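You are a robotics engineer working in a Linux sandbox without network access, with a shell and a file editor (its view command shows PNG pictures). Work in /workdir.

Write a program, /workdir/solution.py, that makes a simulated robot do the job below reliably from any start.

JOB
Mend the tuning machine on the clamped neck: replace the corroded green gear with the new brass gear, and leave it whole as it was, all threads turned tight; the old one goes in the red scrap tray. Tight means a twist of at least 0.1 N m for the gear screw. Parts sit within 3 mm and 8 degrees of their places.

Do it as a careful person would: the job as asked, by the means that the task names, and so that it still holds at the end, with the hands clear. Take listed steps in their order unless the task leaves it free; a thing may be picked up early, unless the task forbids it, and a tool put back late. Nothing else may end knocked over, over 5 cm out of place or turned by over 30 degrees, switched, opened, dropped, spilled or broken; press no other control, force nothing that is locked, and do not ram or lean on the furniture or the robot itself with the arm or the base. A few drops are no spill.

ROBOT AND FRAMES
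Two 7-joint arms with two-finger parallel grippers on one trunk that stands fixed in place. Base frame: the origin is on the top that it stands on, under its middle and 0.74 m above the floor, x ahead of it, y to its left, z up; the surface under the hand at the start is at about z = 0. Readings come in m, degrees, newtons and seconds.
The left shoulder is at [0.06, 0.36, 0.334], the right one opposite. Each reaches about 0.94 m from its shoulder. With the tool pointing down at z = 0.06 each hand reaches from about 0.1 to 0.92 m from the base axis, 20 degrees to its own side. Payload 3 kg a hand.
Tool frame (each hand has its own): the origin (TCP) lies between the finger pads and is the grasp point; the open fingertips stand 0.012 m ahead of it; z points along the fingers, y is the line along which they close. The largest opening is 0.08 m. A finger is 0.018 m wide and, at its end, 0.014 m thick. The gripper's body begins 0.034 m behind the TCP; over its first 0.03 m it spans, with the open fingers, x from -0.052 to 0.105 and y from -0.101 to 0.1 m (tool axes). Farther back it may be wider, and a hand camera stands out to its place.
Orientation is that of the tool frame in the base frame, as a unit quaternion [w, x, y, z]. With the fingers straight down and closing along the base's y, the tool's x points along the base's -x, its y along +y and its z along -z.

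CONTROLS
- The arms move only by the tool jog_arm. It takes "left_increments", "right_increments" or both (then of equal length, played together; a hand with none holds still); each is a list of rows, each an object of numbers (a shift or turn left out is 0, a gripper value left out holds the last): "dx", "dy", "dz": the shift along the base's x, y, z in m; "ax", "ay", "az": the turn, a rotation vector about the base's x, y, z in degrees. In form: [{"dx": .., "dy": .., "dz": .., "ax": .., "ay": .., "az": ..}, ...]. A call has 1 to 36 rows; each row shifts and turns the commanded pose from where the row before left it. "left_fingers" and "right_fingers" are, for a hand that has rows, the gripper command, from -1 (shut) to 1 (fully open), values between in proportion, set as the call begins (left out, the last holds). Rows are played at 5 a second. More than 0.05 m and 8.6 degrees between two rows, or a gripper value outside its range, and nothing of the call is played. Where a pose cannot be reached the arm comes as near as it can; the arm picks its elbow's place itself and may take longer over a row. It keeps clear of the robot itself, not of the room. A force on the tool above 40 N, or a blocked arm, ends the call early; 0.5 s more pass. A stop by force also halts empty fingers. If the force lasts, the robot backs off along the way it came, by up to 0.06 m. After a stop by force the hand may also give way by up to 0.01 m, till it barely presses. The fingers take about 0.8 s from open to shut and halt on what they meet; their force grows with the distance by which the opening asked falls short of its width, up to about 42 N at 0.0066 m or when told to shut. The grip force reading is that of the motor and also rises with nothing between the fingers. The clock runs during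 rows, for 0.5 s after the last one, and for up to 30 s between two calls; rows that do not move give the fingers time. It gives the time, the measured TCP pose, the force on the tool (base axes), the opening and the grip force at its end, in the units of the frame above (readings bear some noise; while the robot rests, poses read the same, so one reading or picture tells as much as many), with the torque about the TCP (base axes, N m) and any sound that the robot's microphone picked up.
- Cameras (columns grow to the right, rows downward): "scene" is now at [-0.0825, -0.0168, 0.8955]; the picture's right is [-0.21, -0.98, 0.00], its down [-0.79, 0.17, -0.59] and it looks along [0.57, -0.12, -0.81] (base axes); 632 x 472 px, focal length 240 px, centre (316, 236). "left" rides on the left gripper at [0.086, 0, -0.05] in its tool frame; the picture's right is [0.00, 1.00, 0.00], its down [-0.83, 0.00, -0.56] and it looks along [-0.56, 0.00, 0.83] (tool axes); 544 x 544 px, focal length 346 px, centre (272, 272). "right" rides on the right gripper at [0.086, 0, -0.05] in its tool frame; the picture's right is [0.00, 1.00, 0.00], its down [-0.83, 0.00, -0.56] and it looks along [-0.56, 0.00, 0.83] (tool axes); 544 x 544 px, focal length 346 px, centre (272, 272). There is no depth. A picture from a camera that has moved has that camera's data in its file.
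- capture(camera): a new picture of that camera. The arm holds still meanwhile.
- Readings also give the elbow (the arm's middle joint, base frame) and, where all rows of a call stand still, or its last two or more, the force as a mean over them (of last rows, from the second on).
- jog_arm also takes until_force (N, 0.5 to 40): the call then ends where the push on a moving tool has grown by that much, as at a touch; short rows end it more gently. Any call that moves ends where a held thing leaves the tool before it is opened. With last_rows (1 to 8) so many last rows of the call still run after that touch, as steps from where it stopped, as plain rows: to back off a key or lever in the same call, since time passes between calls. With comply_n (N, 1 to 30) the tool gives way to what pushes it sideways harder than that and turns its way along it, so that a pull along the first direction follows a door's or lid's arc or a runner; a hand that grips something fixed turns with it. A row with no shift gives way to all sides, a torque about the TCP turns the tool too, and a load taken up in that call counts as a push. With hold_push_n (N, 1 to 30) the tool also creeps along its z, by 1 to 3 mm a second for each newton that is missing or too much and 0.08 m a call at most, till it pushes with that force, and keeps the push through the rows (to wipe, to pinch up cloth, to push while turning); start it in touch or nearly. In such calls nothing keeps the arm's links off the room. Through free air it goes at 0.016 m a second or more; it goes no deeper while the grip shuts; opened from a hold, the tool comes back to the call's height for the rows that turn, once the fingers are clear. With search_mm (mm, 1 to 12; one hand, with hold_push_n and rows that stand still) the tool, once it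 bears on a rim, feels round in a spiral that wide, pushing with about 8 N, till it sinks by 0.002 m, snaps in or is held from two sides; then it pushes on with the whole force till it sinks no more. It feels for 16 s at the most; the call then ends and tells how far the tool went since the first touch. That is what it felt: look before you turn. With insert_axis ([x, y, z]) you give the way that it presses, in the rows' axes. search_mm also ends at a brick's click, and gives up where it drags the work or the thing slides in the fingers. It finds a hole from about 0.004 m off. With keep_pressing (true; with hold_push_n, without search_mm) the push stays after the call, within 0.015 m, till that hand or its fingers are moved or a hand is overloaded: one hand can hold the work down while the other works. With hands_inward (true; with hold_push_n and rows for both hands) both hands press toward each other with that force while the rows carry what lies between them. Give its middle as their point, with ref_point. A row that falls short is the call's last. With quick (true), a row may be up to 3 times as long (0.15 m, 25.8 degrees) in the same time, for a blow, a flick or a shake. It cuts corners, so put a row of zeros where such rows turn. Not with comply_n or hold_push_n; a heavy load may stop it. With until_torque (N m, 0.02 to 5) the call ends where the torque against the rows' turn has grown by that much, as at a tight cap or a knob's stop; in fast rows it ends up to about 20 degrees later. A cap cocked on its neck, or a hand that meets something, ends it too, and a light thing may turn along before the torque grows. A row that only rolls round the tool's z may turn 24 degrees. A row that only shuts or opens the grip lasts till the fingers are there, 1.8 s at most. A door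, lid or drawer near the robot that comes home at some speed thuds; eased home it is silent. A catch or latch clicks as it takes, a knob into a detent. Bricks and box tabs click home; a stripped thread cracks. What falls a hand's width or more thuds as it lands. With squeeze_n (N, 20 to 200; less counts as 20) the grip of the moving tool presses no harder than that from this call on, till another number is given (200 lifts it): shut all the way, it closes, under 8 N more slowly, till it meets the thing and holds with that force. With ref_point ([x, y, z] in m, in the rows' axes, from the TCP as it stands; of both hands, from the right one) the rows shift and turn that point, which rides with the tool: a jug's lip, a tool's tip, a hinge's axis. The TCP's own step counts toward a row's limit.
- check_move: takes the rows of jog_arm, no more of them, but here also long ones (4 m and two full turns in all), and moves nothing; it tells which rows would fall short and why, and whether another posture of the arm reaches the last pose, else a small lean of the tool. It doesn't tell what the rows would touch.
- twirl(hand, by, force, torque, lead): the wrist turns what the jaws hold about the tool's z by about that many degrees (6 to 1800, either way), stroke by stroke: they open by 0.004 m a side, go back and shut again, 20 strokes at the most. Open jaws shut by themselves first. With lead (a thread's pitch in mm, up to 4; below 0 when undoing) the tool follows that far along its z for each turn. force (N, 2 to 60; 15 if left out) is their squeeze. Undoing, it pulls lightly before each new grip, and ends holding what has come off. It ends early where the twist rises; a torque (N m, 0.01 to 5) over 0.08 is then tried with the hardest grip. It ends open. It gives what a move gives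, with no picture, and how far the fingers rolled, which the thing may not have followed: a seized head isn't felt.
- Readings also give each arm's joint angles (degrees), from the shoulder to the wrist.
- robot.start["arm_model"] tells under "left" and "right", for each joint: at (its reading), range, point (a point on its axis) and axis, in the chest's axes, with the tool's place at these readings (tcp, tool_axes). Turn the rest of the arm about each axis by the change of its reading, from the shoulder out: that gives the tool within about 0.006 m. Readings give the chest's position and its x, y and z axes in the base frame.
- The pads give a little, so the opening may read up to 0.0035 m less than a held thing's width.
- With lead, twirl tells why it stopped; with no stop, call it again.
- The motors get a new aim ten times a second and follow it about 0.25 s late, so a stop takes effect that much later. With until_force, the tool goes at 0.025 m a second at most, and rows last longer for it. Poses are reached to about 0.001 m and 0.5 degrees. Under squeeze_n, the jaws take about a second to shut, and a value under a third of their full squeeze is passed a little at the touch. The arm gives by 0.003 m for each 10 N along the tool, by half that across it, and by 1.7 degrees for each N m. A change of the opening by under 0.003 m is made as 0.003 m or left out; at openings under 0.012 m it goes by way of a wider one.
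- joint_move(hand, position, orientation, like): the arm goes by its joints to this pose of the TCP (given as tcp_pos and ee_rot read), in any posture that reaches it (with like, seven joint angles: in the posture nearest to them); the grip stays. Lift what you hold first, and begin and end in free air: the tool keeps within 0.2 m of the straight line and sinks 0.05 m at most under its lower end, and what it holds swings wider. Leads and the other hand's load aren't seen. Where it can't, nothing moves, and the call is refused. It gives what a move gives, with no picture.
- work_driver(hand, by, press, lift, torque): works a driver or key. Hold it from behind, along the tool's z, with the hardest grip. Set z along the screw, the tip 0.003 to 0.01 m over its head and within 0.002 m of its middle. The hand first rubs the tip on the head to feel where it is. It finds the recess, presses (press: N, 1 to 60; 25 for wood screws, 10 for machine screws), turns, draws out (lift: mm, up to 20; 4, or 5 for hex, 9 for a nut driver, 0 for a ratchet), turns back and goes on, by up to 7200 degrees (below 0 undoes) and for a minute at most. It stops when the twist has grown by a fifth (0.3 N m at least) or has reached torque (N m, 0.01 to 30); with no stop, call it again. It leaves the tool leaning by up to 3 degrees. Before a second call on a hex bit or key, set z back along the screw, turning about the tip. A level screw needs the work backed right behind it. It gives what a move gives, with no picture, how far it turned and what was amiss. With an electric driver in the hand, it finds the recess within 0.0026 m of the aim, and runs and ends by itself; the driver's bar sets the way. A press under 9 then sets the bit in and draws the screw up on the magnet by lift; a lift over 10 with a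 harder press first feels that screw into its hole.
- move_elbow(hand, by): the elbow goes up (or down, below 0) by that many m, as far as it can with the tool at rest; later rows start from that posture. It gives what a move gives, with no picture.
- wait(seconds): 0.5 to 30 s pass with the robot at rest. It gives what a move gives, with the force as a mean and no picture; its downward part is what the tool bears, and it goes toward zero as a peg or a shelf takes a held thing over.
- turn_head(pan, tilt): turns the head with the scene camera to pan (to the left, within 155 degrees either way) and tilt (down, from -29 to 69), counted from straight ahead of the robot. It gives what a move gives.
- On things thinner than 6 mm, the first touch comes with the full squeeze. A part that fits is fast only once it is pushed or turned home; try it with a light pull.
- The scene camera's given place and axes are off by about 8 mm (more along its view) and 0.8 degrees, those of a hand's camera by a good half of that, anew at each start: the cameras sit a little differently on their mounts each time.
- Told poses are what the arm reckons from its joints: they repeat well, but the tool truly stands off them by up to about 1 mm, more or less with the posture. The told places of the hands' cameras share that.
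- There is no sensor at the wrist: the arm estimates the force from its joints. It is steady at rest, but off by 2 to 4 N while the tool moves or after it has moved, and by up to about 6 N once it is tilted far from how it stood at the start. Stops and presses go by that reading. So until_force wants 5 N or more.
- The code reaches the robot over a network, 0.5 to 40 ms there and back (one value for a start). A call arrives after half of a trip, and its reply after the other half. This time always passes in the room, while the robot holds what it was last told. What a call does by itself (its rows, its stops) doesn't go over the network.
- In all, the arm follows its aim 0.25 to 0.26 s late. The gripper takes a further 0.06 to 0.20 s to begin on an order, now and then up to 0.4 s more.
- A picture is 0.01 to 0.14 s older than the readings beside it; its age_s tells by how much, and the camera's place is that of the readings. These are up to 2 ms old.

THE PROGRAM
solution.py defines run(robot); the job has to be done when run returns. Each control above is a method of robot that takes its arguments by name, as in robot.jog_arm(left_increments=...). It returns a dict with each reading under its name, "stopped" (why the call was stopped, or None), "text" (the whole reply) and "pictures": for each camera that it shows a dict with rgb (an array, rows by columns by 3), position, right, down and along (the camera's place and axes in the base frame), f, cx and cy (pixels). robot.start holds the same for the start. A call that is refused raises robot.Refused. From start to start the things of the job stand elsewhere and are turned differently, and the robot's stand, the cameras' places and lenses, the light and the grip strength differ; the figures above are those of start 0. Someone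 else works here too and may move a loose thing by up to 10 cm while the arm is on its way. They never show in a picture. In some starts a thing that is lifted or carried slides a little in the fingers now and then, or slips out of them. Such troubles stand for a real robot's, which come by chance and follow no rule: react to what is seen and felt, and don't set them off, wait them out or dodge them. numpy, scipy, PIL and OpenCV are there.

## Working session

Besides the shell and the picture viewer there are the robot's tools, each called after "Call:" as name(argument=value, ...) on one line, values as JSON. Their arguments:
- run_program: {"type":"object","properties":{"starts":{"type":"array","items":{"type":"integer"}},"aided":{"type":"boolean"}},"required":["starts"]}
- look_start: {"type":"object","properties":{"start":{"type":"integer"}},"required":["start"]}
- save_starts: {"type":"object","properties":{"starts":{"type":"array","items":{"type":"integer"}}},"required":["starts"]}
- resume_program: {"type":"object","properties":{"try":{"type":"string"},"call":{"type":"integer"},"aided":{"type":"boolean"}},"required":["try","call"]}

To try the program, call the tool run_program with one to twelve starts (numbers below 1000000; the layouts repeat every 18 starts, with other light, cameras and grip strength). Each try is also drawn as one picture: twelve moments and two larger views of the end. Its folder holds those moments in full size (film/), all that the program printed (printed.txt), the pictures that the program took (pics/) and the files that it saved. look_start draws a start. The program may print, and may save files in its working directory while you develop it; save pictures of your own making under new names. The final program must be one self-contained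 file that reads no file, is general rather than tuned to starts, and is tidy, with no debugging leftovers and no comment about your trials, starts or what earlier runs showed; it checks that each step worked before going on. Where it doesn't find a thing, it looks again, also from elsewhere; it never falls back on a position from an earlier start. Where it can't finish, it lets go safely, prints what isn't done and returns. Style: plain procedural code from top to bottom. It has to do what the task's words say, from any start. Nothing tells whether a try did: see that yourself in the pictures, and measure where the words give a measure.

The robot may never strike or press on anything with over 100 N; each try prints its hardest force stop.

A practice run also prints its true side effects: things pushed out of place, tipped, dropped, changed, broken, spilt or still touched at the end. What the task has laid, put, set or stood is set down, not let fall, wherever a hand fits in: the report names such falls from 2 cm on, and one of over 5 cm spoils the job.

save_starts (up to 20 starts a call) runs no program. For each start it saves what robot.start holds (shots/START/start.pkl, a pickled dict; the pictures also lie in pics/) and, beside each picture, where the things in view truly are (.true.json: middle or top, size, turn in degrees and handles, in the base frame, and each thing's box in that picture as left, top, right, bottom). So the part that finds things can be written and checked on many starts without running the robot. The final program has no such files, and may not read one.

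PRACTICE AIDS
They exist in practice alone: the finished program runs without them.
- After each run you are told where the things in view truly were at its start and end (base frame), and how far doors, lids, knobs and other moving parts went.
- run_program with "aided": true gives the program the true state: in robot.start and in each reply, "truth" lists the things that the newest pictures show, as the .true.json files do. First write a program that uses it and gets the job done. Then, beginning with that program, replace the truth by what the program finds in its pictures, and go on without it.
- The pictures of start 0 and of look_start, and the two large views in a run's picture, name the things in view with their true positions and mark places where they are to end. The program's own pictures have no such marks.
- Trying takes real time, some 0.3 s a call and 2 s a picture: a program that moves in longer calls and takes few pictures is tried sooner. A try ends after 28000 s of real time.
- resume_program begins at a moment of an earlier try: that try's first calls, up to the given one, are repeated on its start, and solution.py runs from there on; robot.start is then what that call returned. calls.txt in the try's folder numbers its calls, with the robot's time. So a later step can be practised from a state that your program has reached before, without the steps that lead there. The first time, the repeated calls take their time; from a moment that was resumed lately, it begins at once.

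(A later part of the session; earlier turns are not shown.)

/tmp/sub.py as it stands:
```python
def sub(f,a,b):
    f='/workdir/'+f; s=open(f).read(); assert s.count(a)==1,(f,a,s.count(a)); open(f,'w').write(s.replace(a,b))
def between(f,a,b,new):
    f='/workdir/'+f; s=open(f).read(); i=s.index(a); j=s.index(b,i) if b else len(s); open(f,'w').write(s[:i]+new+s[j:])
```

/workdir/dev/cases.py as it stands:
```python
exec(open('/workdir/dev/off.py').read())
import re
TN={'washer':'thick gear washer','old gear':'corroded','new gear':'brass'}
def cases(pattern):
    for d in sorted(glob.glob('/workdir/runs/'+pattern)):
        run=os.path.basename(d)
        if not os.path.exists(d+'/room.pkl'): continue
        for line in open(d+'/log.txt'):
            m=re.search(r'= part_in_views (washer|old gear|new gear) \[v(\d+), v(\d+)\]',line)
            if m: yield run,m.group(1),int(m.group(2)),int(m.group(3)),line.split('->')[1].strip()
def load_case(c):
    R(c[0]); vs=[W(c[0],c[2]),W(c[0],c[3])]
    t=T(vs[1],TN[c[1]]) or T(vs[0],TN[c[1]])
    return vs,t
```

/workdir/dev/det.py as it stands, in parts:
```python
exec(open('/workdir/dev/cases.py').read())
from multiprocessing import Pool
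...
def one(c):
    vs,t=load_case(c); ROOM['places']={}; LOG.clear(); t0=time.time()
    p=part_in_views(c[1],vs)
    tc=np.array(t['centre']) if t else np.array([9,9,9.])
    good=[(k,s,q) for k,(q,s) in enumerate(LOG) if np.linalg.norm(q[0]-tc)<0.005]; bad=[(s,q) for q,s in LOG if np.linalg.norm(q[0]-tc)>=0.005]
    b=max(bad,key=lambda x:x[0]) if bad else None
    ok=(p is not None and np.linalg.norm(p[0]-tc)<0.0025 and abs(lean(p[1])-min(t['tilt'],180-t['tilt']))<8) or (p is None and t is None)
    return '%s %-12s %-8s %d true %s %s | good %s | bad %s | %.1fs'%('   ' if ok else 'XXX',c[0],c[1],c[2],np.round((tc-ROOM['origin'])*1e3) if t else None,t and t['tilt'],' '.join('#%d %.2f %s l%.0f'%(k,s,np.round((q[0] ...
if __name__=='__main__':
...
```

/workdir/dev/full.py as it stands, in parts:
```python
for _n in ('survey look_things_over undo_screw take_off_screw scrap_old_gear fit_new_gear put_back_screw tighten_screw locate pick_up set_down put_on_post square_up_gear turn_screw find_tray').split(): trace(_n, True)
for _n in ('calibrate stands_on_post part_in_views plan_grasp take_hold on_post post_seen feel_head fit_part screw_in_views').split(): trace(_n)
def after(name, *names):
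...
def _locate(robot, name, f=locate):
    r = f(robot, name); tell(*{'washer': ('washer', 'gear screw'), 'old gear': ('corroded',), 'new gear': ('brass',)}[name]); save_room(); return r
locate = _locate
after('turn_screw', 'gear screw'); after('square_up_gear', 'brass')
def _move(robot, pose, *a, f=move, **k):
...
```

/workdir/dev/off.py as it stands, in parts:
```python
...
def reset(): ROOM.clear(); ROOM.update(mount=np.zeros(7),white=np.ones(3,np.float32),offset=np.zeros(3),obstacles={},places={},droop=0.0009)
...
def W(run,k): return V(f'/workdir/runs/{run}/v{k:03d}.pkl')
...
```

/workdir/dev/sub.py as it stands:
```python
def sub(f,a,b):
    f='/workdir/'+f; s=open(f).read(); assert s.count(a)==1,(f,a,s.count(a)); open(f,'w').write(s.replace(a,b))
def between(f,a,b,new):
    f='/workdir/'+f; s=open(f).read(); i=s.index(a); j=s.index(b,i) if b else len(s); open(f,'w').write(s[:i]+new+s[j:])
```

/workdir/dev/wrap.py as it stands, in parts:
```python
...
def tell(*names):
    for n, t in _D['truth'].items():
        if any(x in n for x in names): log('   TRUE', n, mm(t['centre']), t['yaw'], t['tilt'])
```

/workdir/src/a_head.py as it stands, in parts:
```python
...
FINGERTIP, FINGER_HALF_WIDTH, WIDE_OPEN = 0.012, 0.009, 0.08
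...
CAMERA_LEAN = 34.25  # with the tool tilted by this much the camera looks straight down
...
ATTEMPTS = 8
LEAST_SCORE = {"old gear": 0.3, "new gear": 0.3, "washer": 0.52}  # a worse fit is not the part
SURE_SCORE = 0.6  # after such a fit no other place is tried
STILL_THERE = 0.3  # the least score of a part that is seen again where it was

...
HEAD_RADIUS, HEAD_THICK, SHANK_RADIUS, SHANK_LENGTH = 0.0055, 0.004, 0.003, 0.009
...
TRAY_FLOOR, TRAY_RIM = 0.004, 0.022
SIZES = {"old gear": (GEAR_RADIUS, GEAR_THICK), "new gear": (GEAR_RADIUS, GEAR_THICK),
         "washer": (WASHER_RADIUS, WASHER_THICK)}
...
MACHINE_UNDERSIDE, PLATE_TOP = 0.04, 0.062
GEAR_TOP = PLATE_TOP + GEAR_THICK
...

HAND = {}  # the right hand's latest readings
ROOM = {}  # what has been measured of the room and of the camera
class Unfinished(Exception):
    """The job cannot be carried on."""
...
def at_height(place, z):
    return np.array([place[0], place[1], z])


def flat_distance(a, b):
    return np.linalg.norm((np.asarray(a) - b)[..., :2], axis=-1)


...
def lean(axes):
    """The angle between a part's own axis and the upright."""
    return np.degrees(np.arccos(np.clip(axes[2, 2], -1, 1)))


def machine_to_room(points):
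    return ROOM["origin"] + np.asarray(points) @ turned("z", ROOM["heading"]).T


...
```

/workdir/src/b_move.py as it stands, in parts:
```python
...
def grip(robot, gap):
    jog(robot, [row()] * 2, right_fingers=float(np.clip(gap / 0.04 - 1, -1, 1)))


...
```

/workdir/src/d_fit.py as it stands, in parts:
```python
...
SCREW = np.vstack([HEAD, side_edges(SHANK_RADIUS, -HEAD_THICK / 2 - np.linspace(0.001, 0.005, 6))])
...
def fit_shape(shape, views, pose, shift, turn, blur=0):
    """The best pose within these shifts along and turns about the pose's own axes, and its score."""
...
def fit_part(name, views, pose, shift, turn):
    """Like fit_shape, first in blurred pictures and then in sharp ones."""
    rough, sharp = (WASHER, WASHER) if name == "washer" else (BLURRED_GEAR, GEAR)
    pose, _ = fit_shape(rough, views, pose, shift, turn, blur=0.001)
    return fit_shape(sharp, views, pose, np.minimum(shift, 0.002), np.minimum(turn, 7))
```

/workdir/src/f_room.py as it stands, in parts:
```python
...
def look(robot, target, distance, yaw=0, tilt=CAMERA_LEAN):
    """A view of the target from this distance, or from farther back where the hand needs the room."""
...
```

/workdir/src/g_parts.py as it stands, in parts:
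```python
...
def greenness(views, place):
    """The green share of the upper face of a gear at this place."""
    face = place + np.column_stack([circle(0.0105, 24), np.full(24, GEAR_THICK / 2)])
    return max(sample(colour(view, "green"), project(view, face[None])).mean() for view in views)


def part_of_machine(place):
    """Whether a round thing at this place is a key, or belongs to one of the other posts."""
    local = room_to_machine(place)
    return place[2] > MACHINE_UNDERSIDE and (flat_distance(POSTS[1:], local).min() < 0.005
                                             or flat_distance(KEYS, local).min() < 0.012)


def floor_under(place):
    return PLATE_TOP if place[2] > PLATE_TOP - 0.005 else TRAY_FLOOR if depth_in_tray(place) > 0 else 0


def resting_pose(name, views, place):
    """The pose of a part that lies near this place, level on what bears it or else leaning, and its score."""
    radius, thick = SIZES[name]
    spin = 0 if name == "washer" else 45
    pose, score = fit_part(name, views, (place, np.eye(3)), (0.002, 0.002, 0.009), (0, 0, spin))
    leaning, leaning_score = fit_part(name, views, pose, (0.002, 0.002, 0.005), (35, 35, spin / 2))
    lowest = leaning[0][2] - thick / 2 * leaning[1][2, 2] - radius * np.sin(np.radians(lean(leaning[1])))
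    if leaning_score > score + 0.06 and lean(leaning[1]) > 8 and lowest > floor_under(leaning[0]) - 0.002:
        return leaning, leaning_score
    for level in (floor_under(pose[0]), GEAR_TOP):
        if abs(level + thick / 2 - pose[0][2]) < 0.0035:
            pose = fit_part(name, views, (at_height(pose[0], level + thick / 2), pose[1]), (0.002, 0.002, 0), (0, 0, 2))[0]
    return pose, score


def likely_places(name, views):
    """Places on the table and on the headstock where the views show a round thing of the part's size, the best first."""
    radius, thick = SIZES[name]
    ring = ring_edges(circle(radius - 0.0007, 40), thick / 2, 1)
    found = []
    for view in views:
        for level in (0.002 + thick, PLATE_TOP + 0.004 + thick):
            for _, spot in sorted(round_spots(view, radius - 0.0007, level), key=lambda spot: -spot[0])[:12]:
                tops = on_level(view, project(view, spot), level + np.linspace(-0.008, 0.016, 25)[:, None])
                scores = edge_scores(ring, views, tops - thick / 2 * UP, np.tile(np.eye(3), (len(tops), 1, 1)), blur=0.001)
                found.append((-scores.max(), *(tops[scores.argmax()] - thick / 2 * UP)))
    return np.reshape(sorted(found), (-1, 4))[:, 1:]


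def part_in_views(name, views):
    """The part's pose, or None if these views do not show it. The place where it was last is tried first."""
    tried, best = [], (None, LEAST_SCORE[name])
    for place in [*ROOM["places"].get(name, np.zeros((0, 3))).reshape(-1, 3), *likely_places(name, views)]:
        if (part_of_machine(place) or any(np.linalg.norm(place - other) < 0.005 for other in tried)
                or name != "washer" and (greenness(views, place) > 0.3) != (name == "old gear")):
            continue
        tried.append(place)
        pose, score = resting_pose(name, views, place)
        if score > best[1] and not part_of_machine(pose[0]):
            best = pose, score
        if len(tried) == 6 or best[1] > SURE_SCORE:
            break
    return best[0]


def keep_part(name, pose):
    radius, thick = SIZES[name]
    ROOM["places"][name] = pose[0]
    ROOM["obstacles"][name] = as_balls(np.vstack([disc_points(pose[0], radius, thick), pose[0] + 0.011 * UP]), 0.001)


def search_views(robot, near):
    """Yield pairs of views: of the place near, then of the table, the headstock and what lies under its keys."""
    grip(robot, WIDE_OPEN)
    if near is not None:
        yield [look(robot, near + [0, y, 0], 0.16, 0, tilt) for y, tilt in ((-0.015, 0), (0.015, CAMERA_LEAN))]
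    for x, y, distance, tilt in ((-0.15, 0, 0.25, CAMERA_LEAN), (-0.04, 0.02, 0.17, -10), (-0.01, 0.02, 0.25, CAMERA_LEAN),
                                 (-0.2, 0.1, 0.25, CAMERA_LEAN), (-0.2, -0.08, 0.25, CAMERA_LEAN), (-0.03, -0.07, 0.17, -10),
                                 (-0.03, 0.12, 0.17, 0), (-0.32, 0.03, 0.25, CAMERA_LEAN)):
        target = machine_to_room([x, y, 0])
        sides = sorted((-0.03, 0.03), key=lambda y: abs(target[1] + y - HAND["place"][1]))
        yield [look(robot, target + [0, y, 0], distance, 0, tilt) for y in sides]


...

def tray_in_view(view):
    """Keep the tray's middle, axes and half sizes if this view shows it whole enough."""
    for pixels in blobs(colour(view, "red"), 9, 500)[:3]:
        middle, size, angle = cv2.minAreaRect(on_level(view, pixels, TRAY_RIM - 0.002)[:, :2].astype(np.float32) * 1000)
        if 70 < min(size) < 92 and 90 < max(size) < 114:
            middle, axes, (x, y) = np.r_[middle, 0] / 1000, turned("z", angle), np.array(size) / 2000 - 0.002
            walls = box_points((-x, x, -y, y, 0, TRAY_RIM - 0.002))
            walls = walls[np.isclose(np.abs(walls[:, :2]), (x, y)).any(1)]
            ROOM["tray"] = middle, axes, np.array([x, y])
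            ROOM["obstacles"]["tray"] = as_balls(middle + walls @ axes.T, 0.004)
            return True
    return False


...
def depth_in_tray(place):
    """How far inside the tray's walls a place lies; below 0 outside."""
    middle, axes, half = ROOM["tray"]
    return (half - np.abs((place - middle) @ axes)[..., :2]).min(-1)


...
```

```bash
cd /workdir && sed -i -E "s/np.abs\(contrast\) \+ [0-9.]+\)/np.abs(contrast) + 0.04)/" src/d_fit.py && python - <<'EOF'
exec(open('/workdir/dev/sub.py').read())
between('src/g_parts.py','def floor_under','def likely_places','''def floor_under(place):
    return PLATE_TOP if place[2] > PLATE_TOP - 0.005 else TRAY_FLOOR if depth_in_tray(place) > 0 else 0


def resting_pose(name, views, place):
    """The pose of a part that lies near this place, level or leaning, and its score."""
    radius, thick = SIZES[name]
    spin = 0 if name == "washer" else 45
    pose, score = fit_part(name, views, (place, np.eye(3)), (0.002, 0.002, 0.009), (0, 0, spin))
    leaning, leaning_score = fit_part(name, views, pose, (0.002, 0.002, 0.005), (35, 35, spin / 2))
    lowest = leaning[0][2] - thick / 2 * leaning[1][2, 2] - radius * np.sin(np.radians(lean(leaning[1])))
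    if leaning_score > score + 0.06 and lean(leaning[1]) > 8 and -0.002 < lowest - floor_under(leaning[0]) < 0.012:
        return leaning, leaning_score
    bottom = pose[0][2] - thick / 2
    level = GEAR_TOP if abs(bottom - GEAR_TOP) < 0.003 else floor_under(pose[0])
    if level == PLATE_TOP and bottom > level + 0.003:  # on some other part of the machine
        return pose, score
    return fit_part(name, views, (at_height(pose[0], level + thick / 2), pose[1]), (0.002, 0.002, 0), (0, 0, spin / 10))


''')
between('src/g_parts.py','def part_in_views','def keep_part','''def part_in_views(name, views, first, least):
    """The part's pose, or None if nothing in these views fits it with the least score. The places first are tried first."""
    tried, best = [], (None, least)
    for place in [*first, *likely_places(name, views)]:
        if (part_of_machine(place) or any(np.linalg.norm(place - other) < 0.005 for other in tried)
                or name != "washer" and (greenness(views, place) > 0.3) != (name == "old gear")):
            continue
        tried.append(place)
        pose, score = resting_pose(name, views, place)
        if score > best[1] and not part_of_machine(pose[0]):
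            best = pose, score
        if len(tried) == 7 or best[1] > LEAST_SCORE[name] + 0.1:
            break
    return best[0]


''')
between('src/g_parts.py','def search_views','def tray_in_view','''def glimpses(robot, name):
    """Yield places where the part may be: where it was last, then what wider views suggest."""
    if name in ROOM["places"]:
        yield ROOM["places"][name]
    for x, y, distance, tilt in SEARCH_VIEWS:
        target = machine_to_room([x, y, 0])
        sides = sorted((-0.03, 0.03), key=lambda side: abs(target[1] + side - HAND["place"][1]))
        views = [look(robot, target + [0, side, 0], distance, 0, tilt) for side in sides]
        pose = part_in_views(name, views, [], 0.85 * LEAST_SCORE[name])
        if pose is not None:
            yield pose[0]


def locate(robot, name):
    """The part's pose, and the close views that show it."""
    grip(robot, WIDE_OPEN)
    for place in glimpses(robot, name):
        for _ in range(3):
            views = [look(robot, place + [0, side, 0], 0.16, 0, tilt)
                     for side, tilt in ((0.03, CAMERA_LEAN), (-0.03, CAMERA_LEAN), (0, 0))]
            pose = part_in_views(name, views, [place], LEAST_SCORE[name])
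            if pose is None:
                break
            if flat_distance(pose[0], place) < 0.025:
                keep_part(name, pose)
                return pose, views
            place = pose[0]
    raise Unfinished(f"the {name} is nowhere to be seen")


def screw_in_washer(views, washer):
    """The pose of the screw's head over this washer, and its score."""
    standing = (washer[0] + (SHANK_LENGTH - 0.001) * washer[1][:, 2], washer[1])
    return fit_shape(SCREW, views, standing, (0.002, 0.002, 0.003), (10, 10, 0))


''')
sub('src/a_head.py','SURE_SCORE = 0.6  # after such a fit no other place is tried\n','')
sub('src/a_head.py','"washer": 0.52}','"washer": 0.5}')
sub('src/a_head.py','''HAND = {}''','''# Where parts are sought: x and y in the machine's frame, the camera's distance and the hand's tilt.
SEARCH_VIEWS = ((-0.15, 0, 0.25, CAMERA_LEAN), (-0.04, 0.02, 0.17, -10), (-0.01, 0.02, 0.25, CAMERA_LEAN),
                (-0.2, 0.1, 0.25, CAMERA_LEAN), (-0.2, -0.08, 0.25, CAMERA_LEAN), (-0.03, -0.07, 0.17, -10),
                (-0.03, 0.12, 0.17, 0), (-0.32, 0.03, 0.25, CAMERA_LEAN))

HAND = {}''')
sub('dev/full.py',"r = f(robot, name); tell(","r = f(robot, name)\n    if name == 'washer': screw_in_washer(r[1], r[0])\n    tell(")
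sub('dev/full.py',"screw_in_views","screw_in_washer resting_pose")
sub('dev/L',"fit_part|","fit_part|resting_pose|on_post |")
sub('dev/cases.py',r"\[v(\d+), v(\d+)\]',line)",r"\[([v\d, ]+)\]',line)")
sub('dev/cases.py',"int(m.group(2)),int(m.group(3)),line","[int(x) for x in re.findall(r'\\d+',m.group(2))],line")
sub('dev/cases.py',"vs=[W(c[0],c[2]),W(c[0],c[3])]","vs=[W(c[0],k) for k in c[2]]")
sub('dev/det.py',"p=part_in_views(c[1],vs)","least=LEAST_SCORE[c[1]]; LEAST_SCORE[c[1]]=9; p=part_in_views(c[1],vs,[],least); LEAST_SCORE[c[1]]=least")
sub('dev/det.py',"c[0],c[1],c[2],","c[0],c[1],c[2][0],")
EOF
dev/build.sh dev/full.py
```

```text
1283 solution.py
```

Call:
run_program(starts=[0,1,6,7,8,9,10,11,12,13,14,15], aided=true)

```text
start 0: the program ran to its end; ended at 648 s after 480 calls; force stops 0; side effects: none; picture: runs/021_start0/film.png
truly, at the start (base frame, m): new brass gear middle [0.551, -0.192, 0.004], turned -3.0 degrees; thick gear washer middle [0.629, -0.205, 0.072], turned 180.0 degrees; gear screw middle [0.629, -0.205, 0.071], turned -180.0 degrees; corroded green gear middle [0.629, -0.205, 0.066], turned 180.0 degrees; tray top [0.401, -0.208, 0.004], turned -172.0 degrees; green cross screwdriver middle [0.294, -0.296, 0.082], turned -180.0 degrees; leaflet middle [0.409, -0.5, 0.133], turned -173.0 degrees; red scrap tray middle [0.401, -0.208, 0.011], turned -172.0 degrees
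truly, at the end (base frame, m): new brass gear middle [0.629, -0.205, 0.066], turned 86.0 degrees; thick gear washer middle [0.63, -0.204, 0.072], turned -142.0 degrees; gear screw middle [0.629, -0.205, 0.071], turned 79.0 degrees; corroded green gear middle [0.403, -0.209, 0.008], turned 165.0 degrees; tray top [0.401, -0.208, 0.004], turned -172.0 degrees; red scrap tray middle [0.401, -0.208, 0.011], turned -172.0 degrees; green cross screwdriver middle [0.294, -0.296, 0.082], turned -180.0 degrees; leaflet middle [0.409, -0.5, 0.133], turned -173.0 degrees
The new gear is on, its screw is tight and the old gear lies in the tray.

start 1: the program ran to its end; ended at 594 s after 455 calls; force stops 0; side effects: none; picture: runs/021_start1/film.png
truly, at the start (base frame, m): new brass gear middle [0.37, -0.052, 0.004], turned 5.0 degrees; thick gear washer middle [0.629, -0.105, 0.072], turned 180.0 degrees; gear screw middle [0.629, -0.105, 0.071], turned 180.0 degrees; corroded green gear middle [0.629, -0.105, 0.066], turned 180.0 degrees; tray top [0.453, -0.189, 0.004], turned -41.0 degrees; leaflet middle [0.396, -0.396, 0.133], turned 177.0 degrees; green cross screwdriver middle [0.294, -0.196, 0.082], turned 180.0 degrees; red scrap tray middle [0.453, -0.189, 0.011], turned -41.0 degrees
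truly, at the end (base frame, m): new brass gear middle [0.629, -0.105, 0.066], turned -3.0 degrees; thick gear washer middle [0.629, -0.105, 0.072], turned -163.0 degrees; gear screw middle [0.629, -0.105, 0.071], turned 94.0 degrees; corroded green gear middle [0.453, -0.19, 0.008], turned 105.0 degrees; tray top [0.453, -0.189, 0.004], turned -41.0 degrees; red scrap tray middle [0.453, -0.189, 0.011], turned -41.0 degrees; green cross screwdriver middle [0.294, -0.196, 0.082], turned 180.0 degrees
The new gear is on, its screw is tight and the old gear lies in the tray.

start 6: the program ran to its end; ended at 291 s after 219 calls; force stops 0; side effects: tm old was dropped, not set down; picture: runs/021_start6/film.png
truly, at the start (base frame, m): new brass gear middle [0.505, -0.35, 0.004], turned -76.0 degrees; thick gear washer middle [0.579, -0.255, 0.072], turned 180.0 degrees; gear screw middle [0.579, -0.255, 0.071], turned -180.0 degrees; corroded green gear middle [0.579, -0.255, 0.066], turned 180.0 degrees; tray top [0.502, -0.21, 0.004], turned -56.0 degrees; leaflet middle [0.349, -0.589, 0.133], turned 174.0 degrees; green cross screwdriver middle [0.244, -0.346, 0.082], turned -180.0 degrees; red scrap tray middle [0.502, -0.21, 0.011], turned -56.0 degrees
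truly, at the end (base frame, m): new brass gear middle [0.505, -0.35, 0.004], turned -76.0 degrees; thick gear washer middle [0.428, -0.296, 0.002], turned 178.0 degrees; gear screw middle [0.428, -0.297, 0.007], turned 113.0 degrees; corroded green gear middle [0.376, -0.382, 0.014], turned 32.0 degrees; tray top [0.502, -0.21, 0.004], turned -56.0 degrees; red scrap tray middle [0.502, -0.21, 0.011], turned -56.0 degrees; green cross screwdriver middle [0.244, -0.346, 0.082], turned -180.0 degrees
Stopped, since there is no room to set the old gear down. Not done: put the old gear in the tray, fit the new gear, put back the washer and screw, tighten the screw.

start 7: the program ran to its end; ended at 302 s after 262 calls; force stops 1, the hardest at 40 N; side effects: none; picture: runs/021_start7/film.png
truly, at the start (base frame, m): new brass gear middle [0.428, 0.011, 0.004], turned 40.0 degrees; thick gear washer middle [0.629, -0.055, 0.072], turned 180.0 degrees; gear screw middle [0.629, -0.055, 0.071], turned -180.0 degrees; corroded green gear middle [0.629, -0.055, 0.066], turned 180.0 degrees; tray top [0.55, -0.005, 0.004], turned 96.0 degrees; leaflet middle [0.388, -0.391, 0.133], turned -179.0 degrees; red scrap tray middle [0.55, -0.005, 0.011], turned 96.0 degrees; green cross screwdriver middle [0.294, -0.146, 0.082], turned -180.0 degrees
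truly, at the end (base frame, m): new brass gear middle [0.428, 0.011, 0.004], turned 40.0 degrees; thick gear washer middle [0.63, -0.055, 0.072], turned -178.0 degrees; gear screw middle [0.629, -0.055, 0.073], turned -143.0 degrees; corroded green gear middle [0.629, -0.055, 0.066], turned 180.0 degrees; tray top [0.55, -0.005, 0.004], turned 96.0 degrees; red scrap tray middle [0.55, -0.005, 0.011], turned 96.0 degrees; green cross screwdriver middle [0.294, -0.146, 0.082], turned -180.0 degrees
Stopped, since the jaws do not hold the screw's head. Not done: undo the screw, take off the screw and washer, put the old gear in the tray, fit the new gear, put back the washer and screw, tighten the screw.

start 8: the program ran to its end; ended at 693 s after 524 calls; force stops 0; side effects: none; picture: runs/021_start8/film.png
truly, at the start (base frame, m): new brass gear middle [0.54, -0.189, 0.004], turned -133.0 degrees; thick gear washer middle [0.629, -0.105, 0.072], turned 180.0 degrees; gear screw middle [0.629, -0.105, 0.071], turned -180.0 degrees; corroded green gear middle [0.629, -0.105, 0.066], turned 180.0 degrees; tray top [0.501, 0.005, 0.004], turned 54.0 degrees; leaflet middle [0.411, -0.388, 0.133], turned -171.0 degrees; green cross screwdriver middle [0.294, -0.196, 0.082], turned -180.0 degrees; red scrap tray middle [0.501, 0.005, 0.011], turned 54.0 degrees
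truly, at the end (base frame, m): new brass gear middle [0.629, -0.105, 0.066], turned 177.0 degrees; thick gear washer middle [0.63, -0.105, 0.072], turned -167.0 degrees; gear screw middle [0.629, -0.105, 0.071], turned 103.0 degrees; corroded green gear middle [0.5, 0.004, 0.008], turned 66.0 degrees; tray top [0.501, 0.005, 0.004], turned 54.0 degrees; red scrap tray middle [0.501, 0.005, 0.011], turned 54.0 degrees; green cross screwdriver middle [0.294, -0.196, 0.082], turned -180.0 degrees; leaflet middle [0.411, -0.388, 0.133], turned -171.0 degrees
The new gear is on, its screw is tight and the old gear lies in the tray.

start 9: the program ran to its end; ended at 626 s after 464 calls; force stops 0; side effects: none; picture: runs/021_start9/film.png
truly, at the start (base frame, m): new brass gear middle [0.538, 0.01, 0.004], turned 160.0 degrees; thick gear washer middle [0.629, -0.055, 0.072], turned 180.0 degrees; gear screw middle [0.629, -0.055, 0.071], turned -180.0 degrees; corroded green gear middle [0.629, -0.055, 0.066], turned 180.0 degrees; tray top [0.442, -0.009, 0.004], turned -57.0 degrees; leaflet middle [0.389, -0.344, 0.133], turned -178.0 degrees; green cross screwdriver middle [0.294, -0.146, 0.082], turned -180.0 degrees; red scrap tray middle [0.442, -0.009, 0.011], turned -57.0 degrees
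truly, at the end (base frame, m): new brass gear middle [0.629, -0.055, 0.066], turned -95.0 degrees; thick gear washer middle [0.629, -0.055, 0.072], turned -173.0 degrees; gear screw middle [0.629, -0.055, 0.071], turned 128.0 degrees; corroded green gear middle [0.442, -0.01, 0.008], turned 151.0 degrees; tray top [0.442, -0.009, 0.004], turned -57.0 degrees; red scrap tray middle [0.442, -0.009, 0.011], turned -57.0 degrees; green cross screwdriver middle [0.294, -0.146, 0.082], turned -180.0 degrees
The new gear is on, its screw is tight and the old gear lies in the tray.

start 10: the program ran to its end; ended at 133 s after 116 calls; force stops 0; side effects: none; picture: runs/021_start10/film.png
truly, at the start (base frame, m): new brass gear middle [0.45, -0.111, 0.004], turned -108.0 degrees; thick gear washer middle [0.629, -0.105, 0.072], turned 180.0 degrees; gear screw middle [0.629, -0.105, 0.071], turned -180.0 degrees; corroded green gear middle [0.629, -0.105, 0.066], turned 180.0 degrees; tray top [0.559, -0.082, 0.004], turned 2.0 degrees; leaflet middle [0.4, -0.375, 0.133], turned -178.0 degrees; green cross screwdriver middle [0.294, -0.196, 0.082], turned -180.0 degrees; red scrap tray middle [0.559, -0.082, 0.011], turned 2.0 degrees
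truly, at the end (base frame, m): new brass gear middle [0.45, -0.111, 0.004], turned -108.0 degrees; tray top [0.559, -0.082, 0.004], turned 2.0 degrees; green cross screwdriver middle [0.294, -0.196, 0.082], turned -180.0 degrees; leaflet middle [0.4, -0.375, 0.133], turned -178.0 degrees
Stopped, since no green gear was found on a headstock. Not done: find the machine, find the tray and the new gear, undo the screw, take off the screw and washer, put the old gear in the tray, fit the new gear, put back the washer and screw, tighten the screw.

start 11: the program ran to its end; ended at 574 s after 438 calls; force stops 0; side effects: none; picture: runs/021_start11/film.png
truly, at the start (base frame, m): new brass gear middle [0.512, -0.116, 0.004], turned 18.0 degrees; thick gear washer middle [0.629, -0.055, 0.072], turned 180.0 degrees; gear screw middle [0.629, -0.055, 0.071], turned 180.0 degrees; corroded green gear middle [0.629, -0.055, 0.066], turned 180.0 degrees; tray top [0.419, 0.024, 0.004], turned 69.0 degrees; leaflet middle [0.399, -0.345, 0.133], turned -178.0 degrees; green cross screwdriver middle [0.294, -0.146, 0.082], turned 180.0 degrees; red scrap tray middle [0.419, 0.024, 0.011], turned 69.0 degrees
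truly, at the end (base frame, m): new brass gear middle [0.629, -0.055, 0.066], turned 86.0 degrees; thick gear washer middle [0.63, -0.054, 0.072], turned -166.0 degrees; gear screw middle [0.629, -0.055, 0.071], turned 91.0 degrees; corroded green gear middle [0.42, 0.024, 0.008], turned 106.0 degrees; tray top [0.419, 0.024, 0.004], turned 69.0 degrees; red scrap tray middle [0.419, 0.024, 0.011], turned 69.0 degrees; green cross screwdriver middle [0.294, -0.146, 0.082], turned 180.0 degrees
The new gear is on, its screw is tight and the old gear lies in the tray.

start 12: the program ran to its end; ended at 619 s after 479 calls; force stops 0; side effects: none; picture: runs/021_start12/film.png
truly, at the start (base frame, m): new brass gear middle [0.504, -0.039, 0.004], turned -168.0 degrees; thick gear washer middle [0.629, -0.105, 0.072], turned 180.0 degrees; gear screw middle [0.629, -0.105, 0.071], turned -180.0 degrees; corroded green gear middle [0.629, -0.105, 0.066], turned 180.0 degrees; tray top [0.362, -0.08, 0.004], turned 180.0 degrees; leaflet middle [0.408, -0.37, 0.133], turned -168.0 degrees; green cross screwdriver middle [0.294, -0.196, 0.082], turned -180.0 degrees
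truly, at the end (base frame, m): new brass gear middle [0.629, -0.105, 0.066], turned -93.0 degrees; thick gear washer middle [0.63, -0.104, 0.072], turned 158.0 degrees; gear screw middle [0.629, -0.105, 0.071], turned 117.0 degrees; corroded green gear middle [0.363, -0.08, 0.008], turned -179.0 degrees; tray top [0.362, -0.08, 0.004], turned 180.0 degrees; green cross screwdriver middle [0.294, -0.196, 0.082], turned -180.0 degrees; leaflet middle [0.408, -0.37, 0.133], turned -168.0 degrees; red scrap tray middle [0.362, -0.08, 0.011], turned 180.0 degrees
The new gear is on, its screw is tight and the old gear lies in the tray.

start 13: the program ran to its end; ended at 646 s after 484 calls; force stops 0; side effects: none; picture: runs/021_start13/film.png
truly, at the start (base frame, m): new brass gear middle [0.525, -0.06, 0.004], turned -15.0 degrees; thick gear washer middle [0.629, -0.105, 0.072], turned 180.0 degrees; gear screw middle [0.629, -0.105, 0.071], turned -180.0 degrees; corroded green gear middle [0.629, -0.105, 0.066], turned 180.0 degrees; tray top [0.49, -0.176, 0.004], turned -92.0 degrees; leaflet middle [0.404, -0.384, 0.133], turned -178.0 degrees; green cross screwdriver middle [0.294, -0.196, 0.082], turned -180.0 degrees; red scrap tray middle [0.49, -0.176, 0.011], turned -92.0 degrees
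truly, at the end (base frame, m): new brass gear middle [0.629, -0.105, 0.066], turned 87.0 degrees; thick gear washer middle [0.628, -0.104, 0.072], turned 90.0 degrees; gear screw middle [0.629, -0.105, 0.071], turned -25.0 degrees; corroded green gear middle [0.491, -0.176, 0.008], turned 120.0 degrees; tray top [0.49, -0.176, 0.004], turned -92.0 degrees; red scrap tray middle [0.49, -0.176, 0.011], turned -92.0 degrees; green cross screwdriver middle [0.294, -0.196, 0.082], turned -180.0 degrees; leaflet middle [0.404, -0.384, 0.133], turned -178.0 degrees
The new gear is on, its screw is tight and the old gear lies in the tray.

start 14: the program ran to its end; ended at 702 s after 535 calls; force stops 0; side effects: none; picture: runs/021_start14/film.png
truly, at the start (base frame, m): new brass gear middle [0.473, -0.031, 0.004], turned -173.0 degrees; thick gear washer middle [0.629, -0.105, 0.072], turned 180.0 degrees; gear screw middle [0.629, -0.105, 0.071], turned -180.0 degrees; corroded green gear middle [0.629, -0.105, 0.066], turned 180.0 degrees; tray top [0.362, -0.08, 0.004], turned 180.0 degrees; leaflet middle [0.399, -0.354, 0.133], turned 179.0 degrees; green cross screwdriver middle [0.294, -0.196, 0.082], turned -180.0 degrees; red scrap tray middle [0.362, -0.08, 0.011], turned 180.0 degrees
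truly, at the end (base frame, m): new brass gear middle [0.629, -0.105, 0.066], turned -91.0 degrees; thick gear washer middle [0.63, -0.105, 0.072], turned -171.0 degrees; gear screw middle [0.629, -0.105, 0.071], turned 119.0 degrees; corroded green gear middle [0.364, -0.08, 0.008], turned -180.0 degrees; tray top [0.362, -0.08, 0.004], turned 180.0 degrees; green cross screwdriver middle [0.294, -0.196, 0.082], turned -180.0 degrees; leaflet middle [0.399, -0.354, 0.133], turned 179.0 degrees; red scrap tray middle [0.362, -0.08, 0.011], turned 180.0 degrees
The new gear is on, its screw is tight and the old gear lies in the tray.

start 15: the program ran to its end; ended at 618 s after 479 calls; force stops 0; side effects: none; picture: runs/021_start15/film.png
truly, at the start (base frame, m): new brass gear middle [0.509, -0.03, 0.004], turned -175.0 degrees; thick gear washer middle [0.629, -0.105, 0.072], turned 180.0 degrees; gear screw middle [0.629, -0.105, 0.071], turned 180.0 degrees; corroded green gear middle [0.629, -0.105, 0.066], turned 180.0 degrees; tray top [0.362, -0.08, 0.004], turned 180.0 degrees; leaflet middle [0.406, -0.404, 0.133], turned 172.0 degrees; green cross screwdriver middle [0.294, -0.196, 0.082], turned 180.0 degrees; red scrap tray middle [0.362, -0.08, 0.011], turned 180.0 degrees
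truly, at the end (base frame, m): new brass gear middle [0.629, -0.105, 0.066], turned 177.0 degrees; thick gear washer middle [0.629, -0.105, 0.072], turned -177.0 degrees; gear screw middle [0.629, -0.105, 0.071], turned 118.0 degrees; corroded green gear middle [0.364, -0.082, 0.008], turned -179.0 degrees; tray top [0.362, -0.08, 0.004], turned 180.0 degrees; green cross screwdriver middle [0.294, -0.196, 0.082], turned 180.0 degrees; red scrap tray middle [0.362, -0.08, 0.011], turned 180.0 degrees
The new gear is on, its screw is tight and the old gear lies in the tray.
```

```bash
cd /workdir; dev/L 021_start6 | tail -22; echo; dev/L 021_start7 | tail -32; echo; dev/L 021_start10 | tail -28; grep -h screw_in_washer runs/021_*/log.txt | sed 's/.*= screw_in_washer//' | cut -c16-140 | awk '{print $NF}' | tr '\n' ' '
```

```text
 157  191.1  > take_off_screw 
 168  202.3  < locate  -> [[(-0.0 -0.2 72.0), h0.0 l0.0], [v31, v32, v33]]
 168  202.3  = screw_in_washer [v31, v32, v33] [(-0.0 -0.2 72.0), h0.0 l0.0] -> [[(-0.4 0.4 80.0), h-0.1 l6.4], 0.5432]
 168  202.3  TRUE thick gear washer (0.6 0.0 72.0) 178.0 0
 168  202.3  TRUE gear screw (0.6 0.0 75.0) 112.0 0
 169  202.3  = plan_grasp  washer [(-0.0 -0.2 72.0), h0.0 l0.0] -> [[(-0.0 -0.2 82.7), 59.7, 0], (-0.0 -0.2 117.7), 0.027]
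 177  217.1  < pick_up  -> True
 177  217.1  > set_down  washer arr(60, 3) arr(16,) [0.2271]
 182  226.8  STOP row 12 TOUCH  (-149.9 -39.2 12.9) [-0.7, -1.6, 0.6] 0.0168
 184  229.0  < set_down  -> True
 194  238.9  < locate  -> [[(-151.3 -41.7 2.0), h0.0 l0.0], [v35, v36, v37]]
 194  238.9  = screw_in_washer [v35, v36, v37] [(-151.3 -41.7 2.0), h0.0 l0.0] -> [[(-151.9 -41.8 13.0), h0.1 l7.6], 0.5577]
 194  238.9  TRUE thick gear washer (-150.4 -41.0 2.0) 178.0 0
 194  238.9  TRUE gear screw (-150.4 -42.0 7.0) 113.0 0
 194  238.9  < take_off_screw  -> None
 194  238.9  > scrap_old_gear 
 208  253.9  < locate  -> [[(0.1 -0.0 66.0), h-0.2 l0.0], [v39, v40, v41]]
 208  253.9  TRUE corroded green gear (0.6 0.0 66.0) -180.0 0
 209  253.9  = plan_grasp  old gear [(0.1 -0.0 66.0), h-0.2 l0.0] -> [[(0.1 -0.0 75.3), 89.7, 0], (0.1 -0.0 110.3), 0.032]
 217  269.3  < pick_up  -> True
 217  269.3  > set_down  old gear [(-77.2 43.3 4.0), (-85.2 51.3 4.0), (-69.2 35.3 4.0), (-77.2 35.3 4.0), (-77.2 51.3 4.0), (-85.2 43.3 4.0)] arr(16,) [0.08116, -11.92, 
 219  290.8  END

  0  0.0  > survey 
  49  48.6  = calibrate [v8, v9, v10, v11, v12, v13] -> False
  95  103.0  = calibrate [v23, v24, v25, v26, v27, v28] -> False
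 141  156.6  = calibrate [v38, v39, v40, v41, v42, v43] -> False
 142  160.4  SHORT [(0.2 3.7 350.0), 184.8, 0.1049] [(0.4 3.2 365.7), 184.9, 0.004928]
 143  165.2  SHORT [(94.6 -79.5 370.3), 0, 34.25] [(68.5 -57.3 368.1), 49.52, 24.95]
 187  208.6  = calibrate [v53, v54, v55, v56, v57, v58] -> True
 187  208.6  < survey  -> None
 187  208.6  > look_things_over 
 207  234.1  < locate  -> [[(-201.4 65.8 4.0), h40.4 l0.0], [v64, v65, v66]]
 207  234.1  TRUE new brass gear (-201.5 66.5 4.0) 40.0 0
 207  234.1  < look_things_over  -> None
 207  234.1  > undo_screw 
 220  251.2  STOP row 22 TOUCH  (-0.5 -0.4 90.1) [-0.3, 0.0, 1.7] 0.0
 222  252.9  = feel_head  -> 0.07813
 222  252.9  > turn_screw  7 False
 258  296.2  STOP row 1 the force on the tool passed its limit at 40 N (the readings are from after the stop); the commanded pose is now the me (0.0 -0.6 87.6) [0.3, 0.2,
 262  302.2  END

  0  0.0  > survey 
  49  49.9  = calibrate [v8, v9, v10, v11, v12, v13] -> False
  57  69.3  SHORT [(89.9 -35.2 370.3), 0, 34.25] [(40.9 -95.3 369.7), -0.03358, 34.08]
 101  112.6  = calibrate [v25, v26, v27, v28, v29, v30] -> False
 116  132.7  END
0.5705] 0.5498] 0.5624] 0.5793] 0.5932] 0.6008] 0.5979] 0.6021] 0.5329] 0.5499] 0.5698] 0.5262] 0.5235] 0.5353] 0.4974] 0.5152] 0.5564] 0.5021] 0.5254] 0.5138] 0.5861] 0.5511] 0.5921] 0.5627] 0.5813] 0.5633] 0.5959] 0.5694] 0.5432] 0.5577] 0.5831] 0.5649] 0.5961] 0.5463] 0.5317] 0.555] 0.5318] 0.5077] 
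```

```bash
cd /workdir && cat > /tmp/a.py <<'EOF'
exec(open('/workdir/dev/cases.py').read())
from PIL import Image
ims=[]
for run,ks in (('021_start7',range(8,14)),('021_start10',range(8,14))):
    reset()
    for k in ks: ims.append(cv2.resize(np.clip(W(run,k)['rgb'],0,255).astype(np.uint8)[100:460,92:452],(400,400)))
Image.fromarray(np.vstack([np.hstack(ims[k:k+4]) for k in range(0,12,4)])).save('/tmp/o.png')
EOF
python /tmp/a.py; sed -n 1,12p runs/021_start10/log.txt | cut -c1-150; grep -n -E "^ *(25[0-9]|26[0-9])" runs/021_start7/calls.txt | cut -c1-260
```

```text
   0    0.0  > survey 
  16   14.7    = stands_on_post [v2, v3, v4] -> True
  49   49.9    = calibrate [v8, v9, v10, v11, v12, v13] -> False
  57   69.3    SHORT [(89.9 -35.2 370.3), 0, 34.25] [(40.9 -95.3 369.7), -0.03358, 34.08]
  68   77.2    = stands_on_post [v19, v20, v21] -> True
 101  112.6    = calibrate [v25, v26, v27, v28, v29, v30] -> False
 114  131.0    = stands_on_post [v34, v35, v36] -> False
 116  132.7  END
250:250 283.2 s jog_arm
251:251 286.0 s jog_arm
252:252 287.3 s jog_arm
253:253 288.0 s jog_arm
254:254 290.8 s jog_arm
255:255 291.9 s jog_arm
256:256 292.6 s jog_arm
257:257 295.4 s jog_arm
258:258 296.2 s jog_arm
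259:259 297.1 s jog_arm
260:260 298.2 s jog_arm
261:261 300.7 s jog_arm
262:262 302.2 s jog_arm
```

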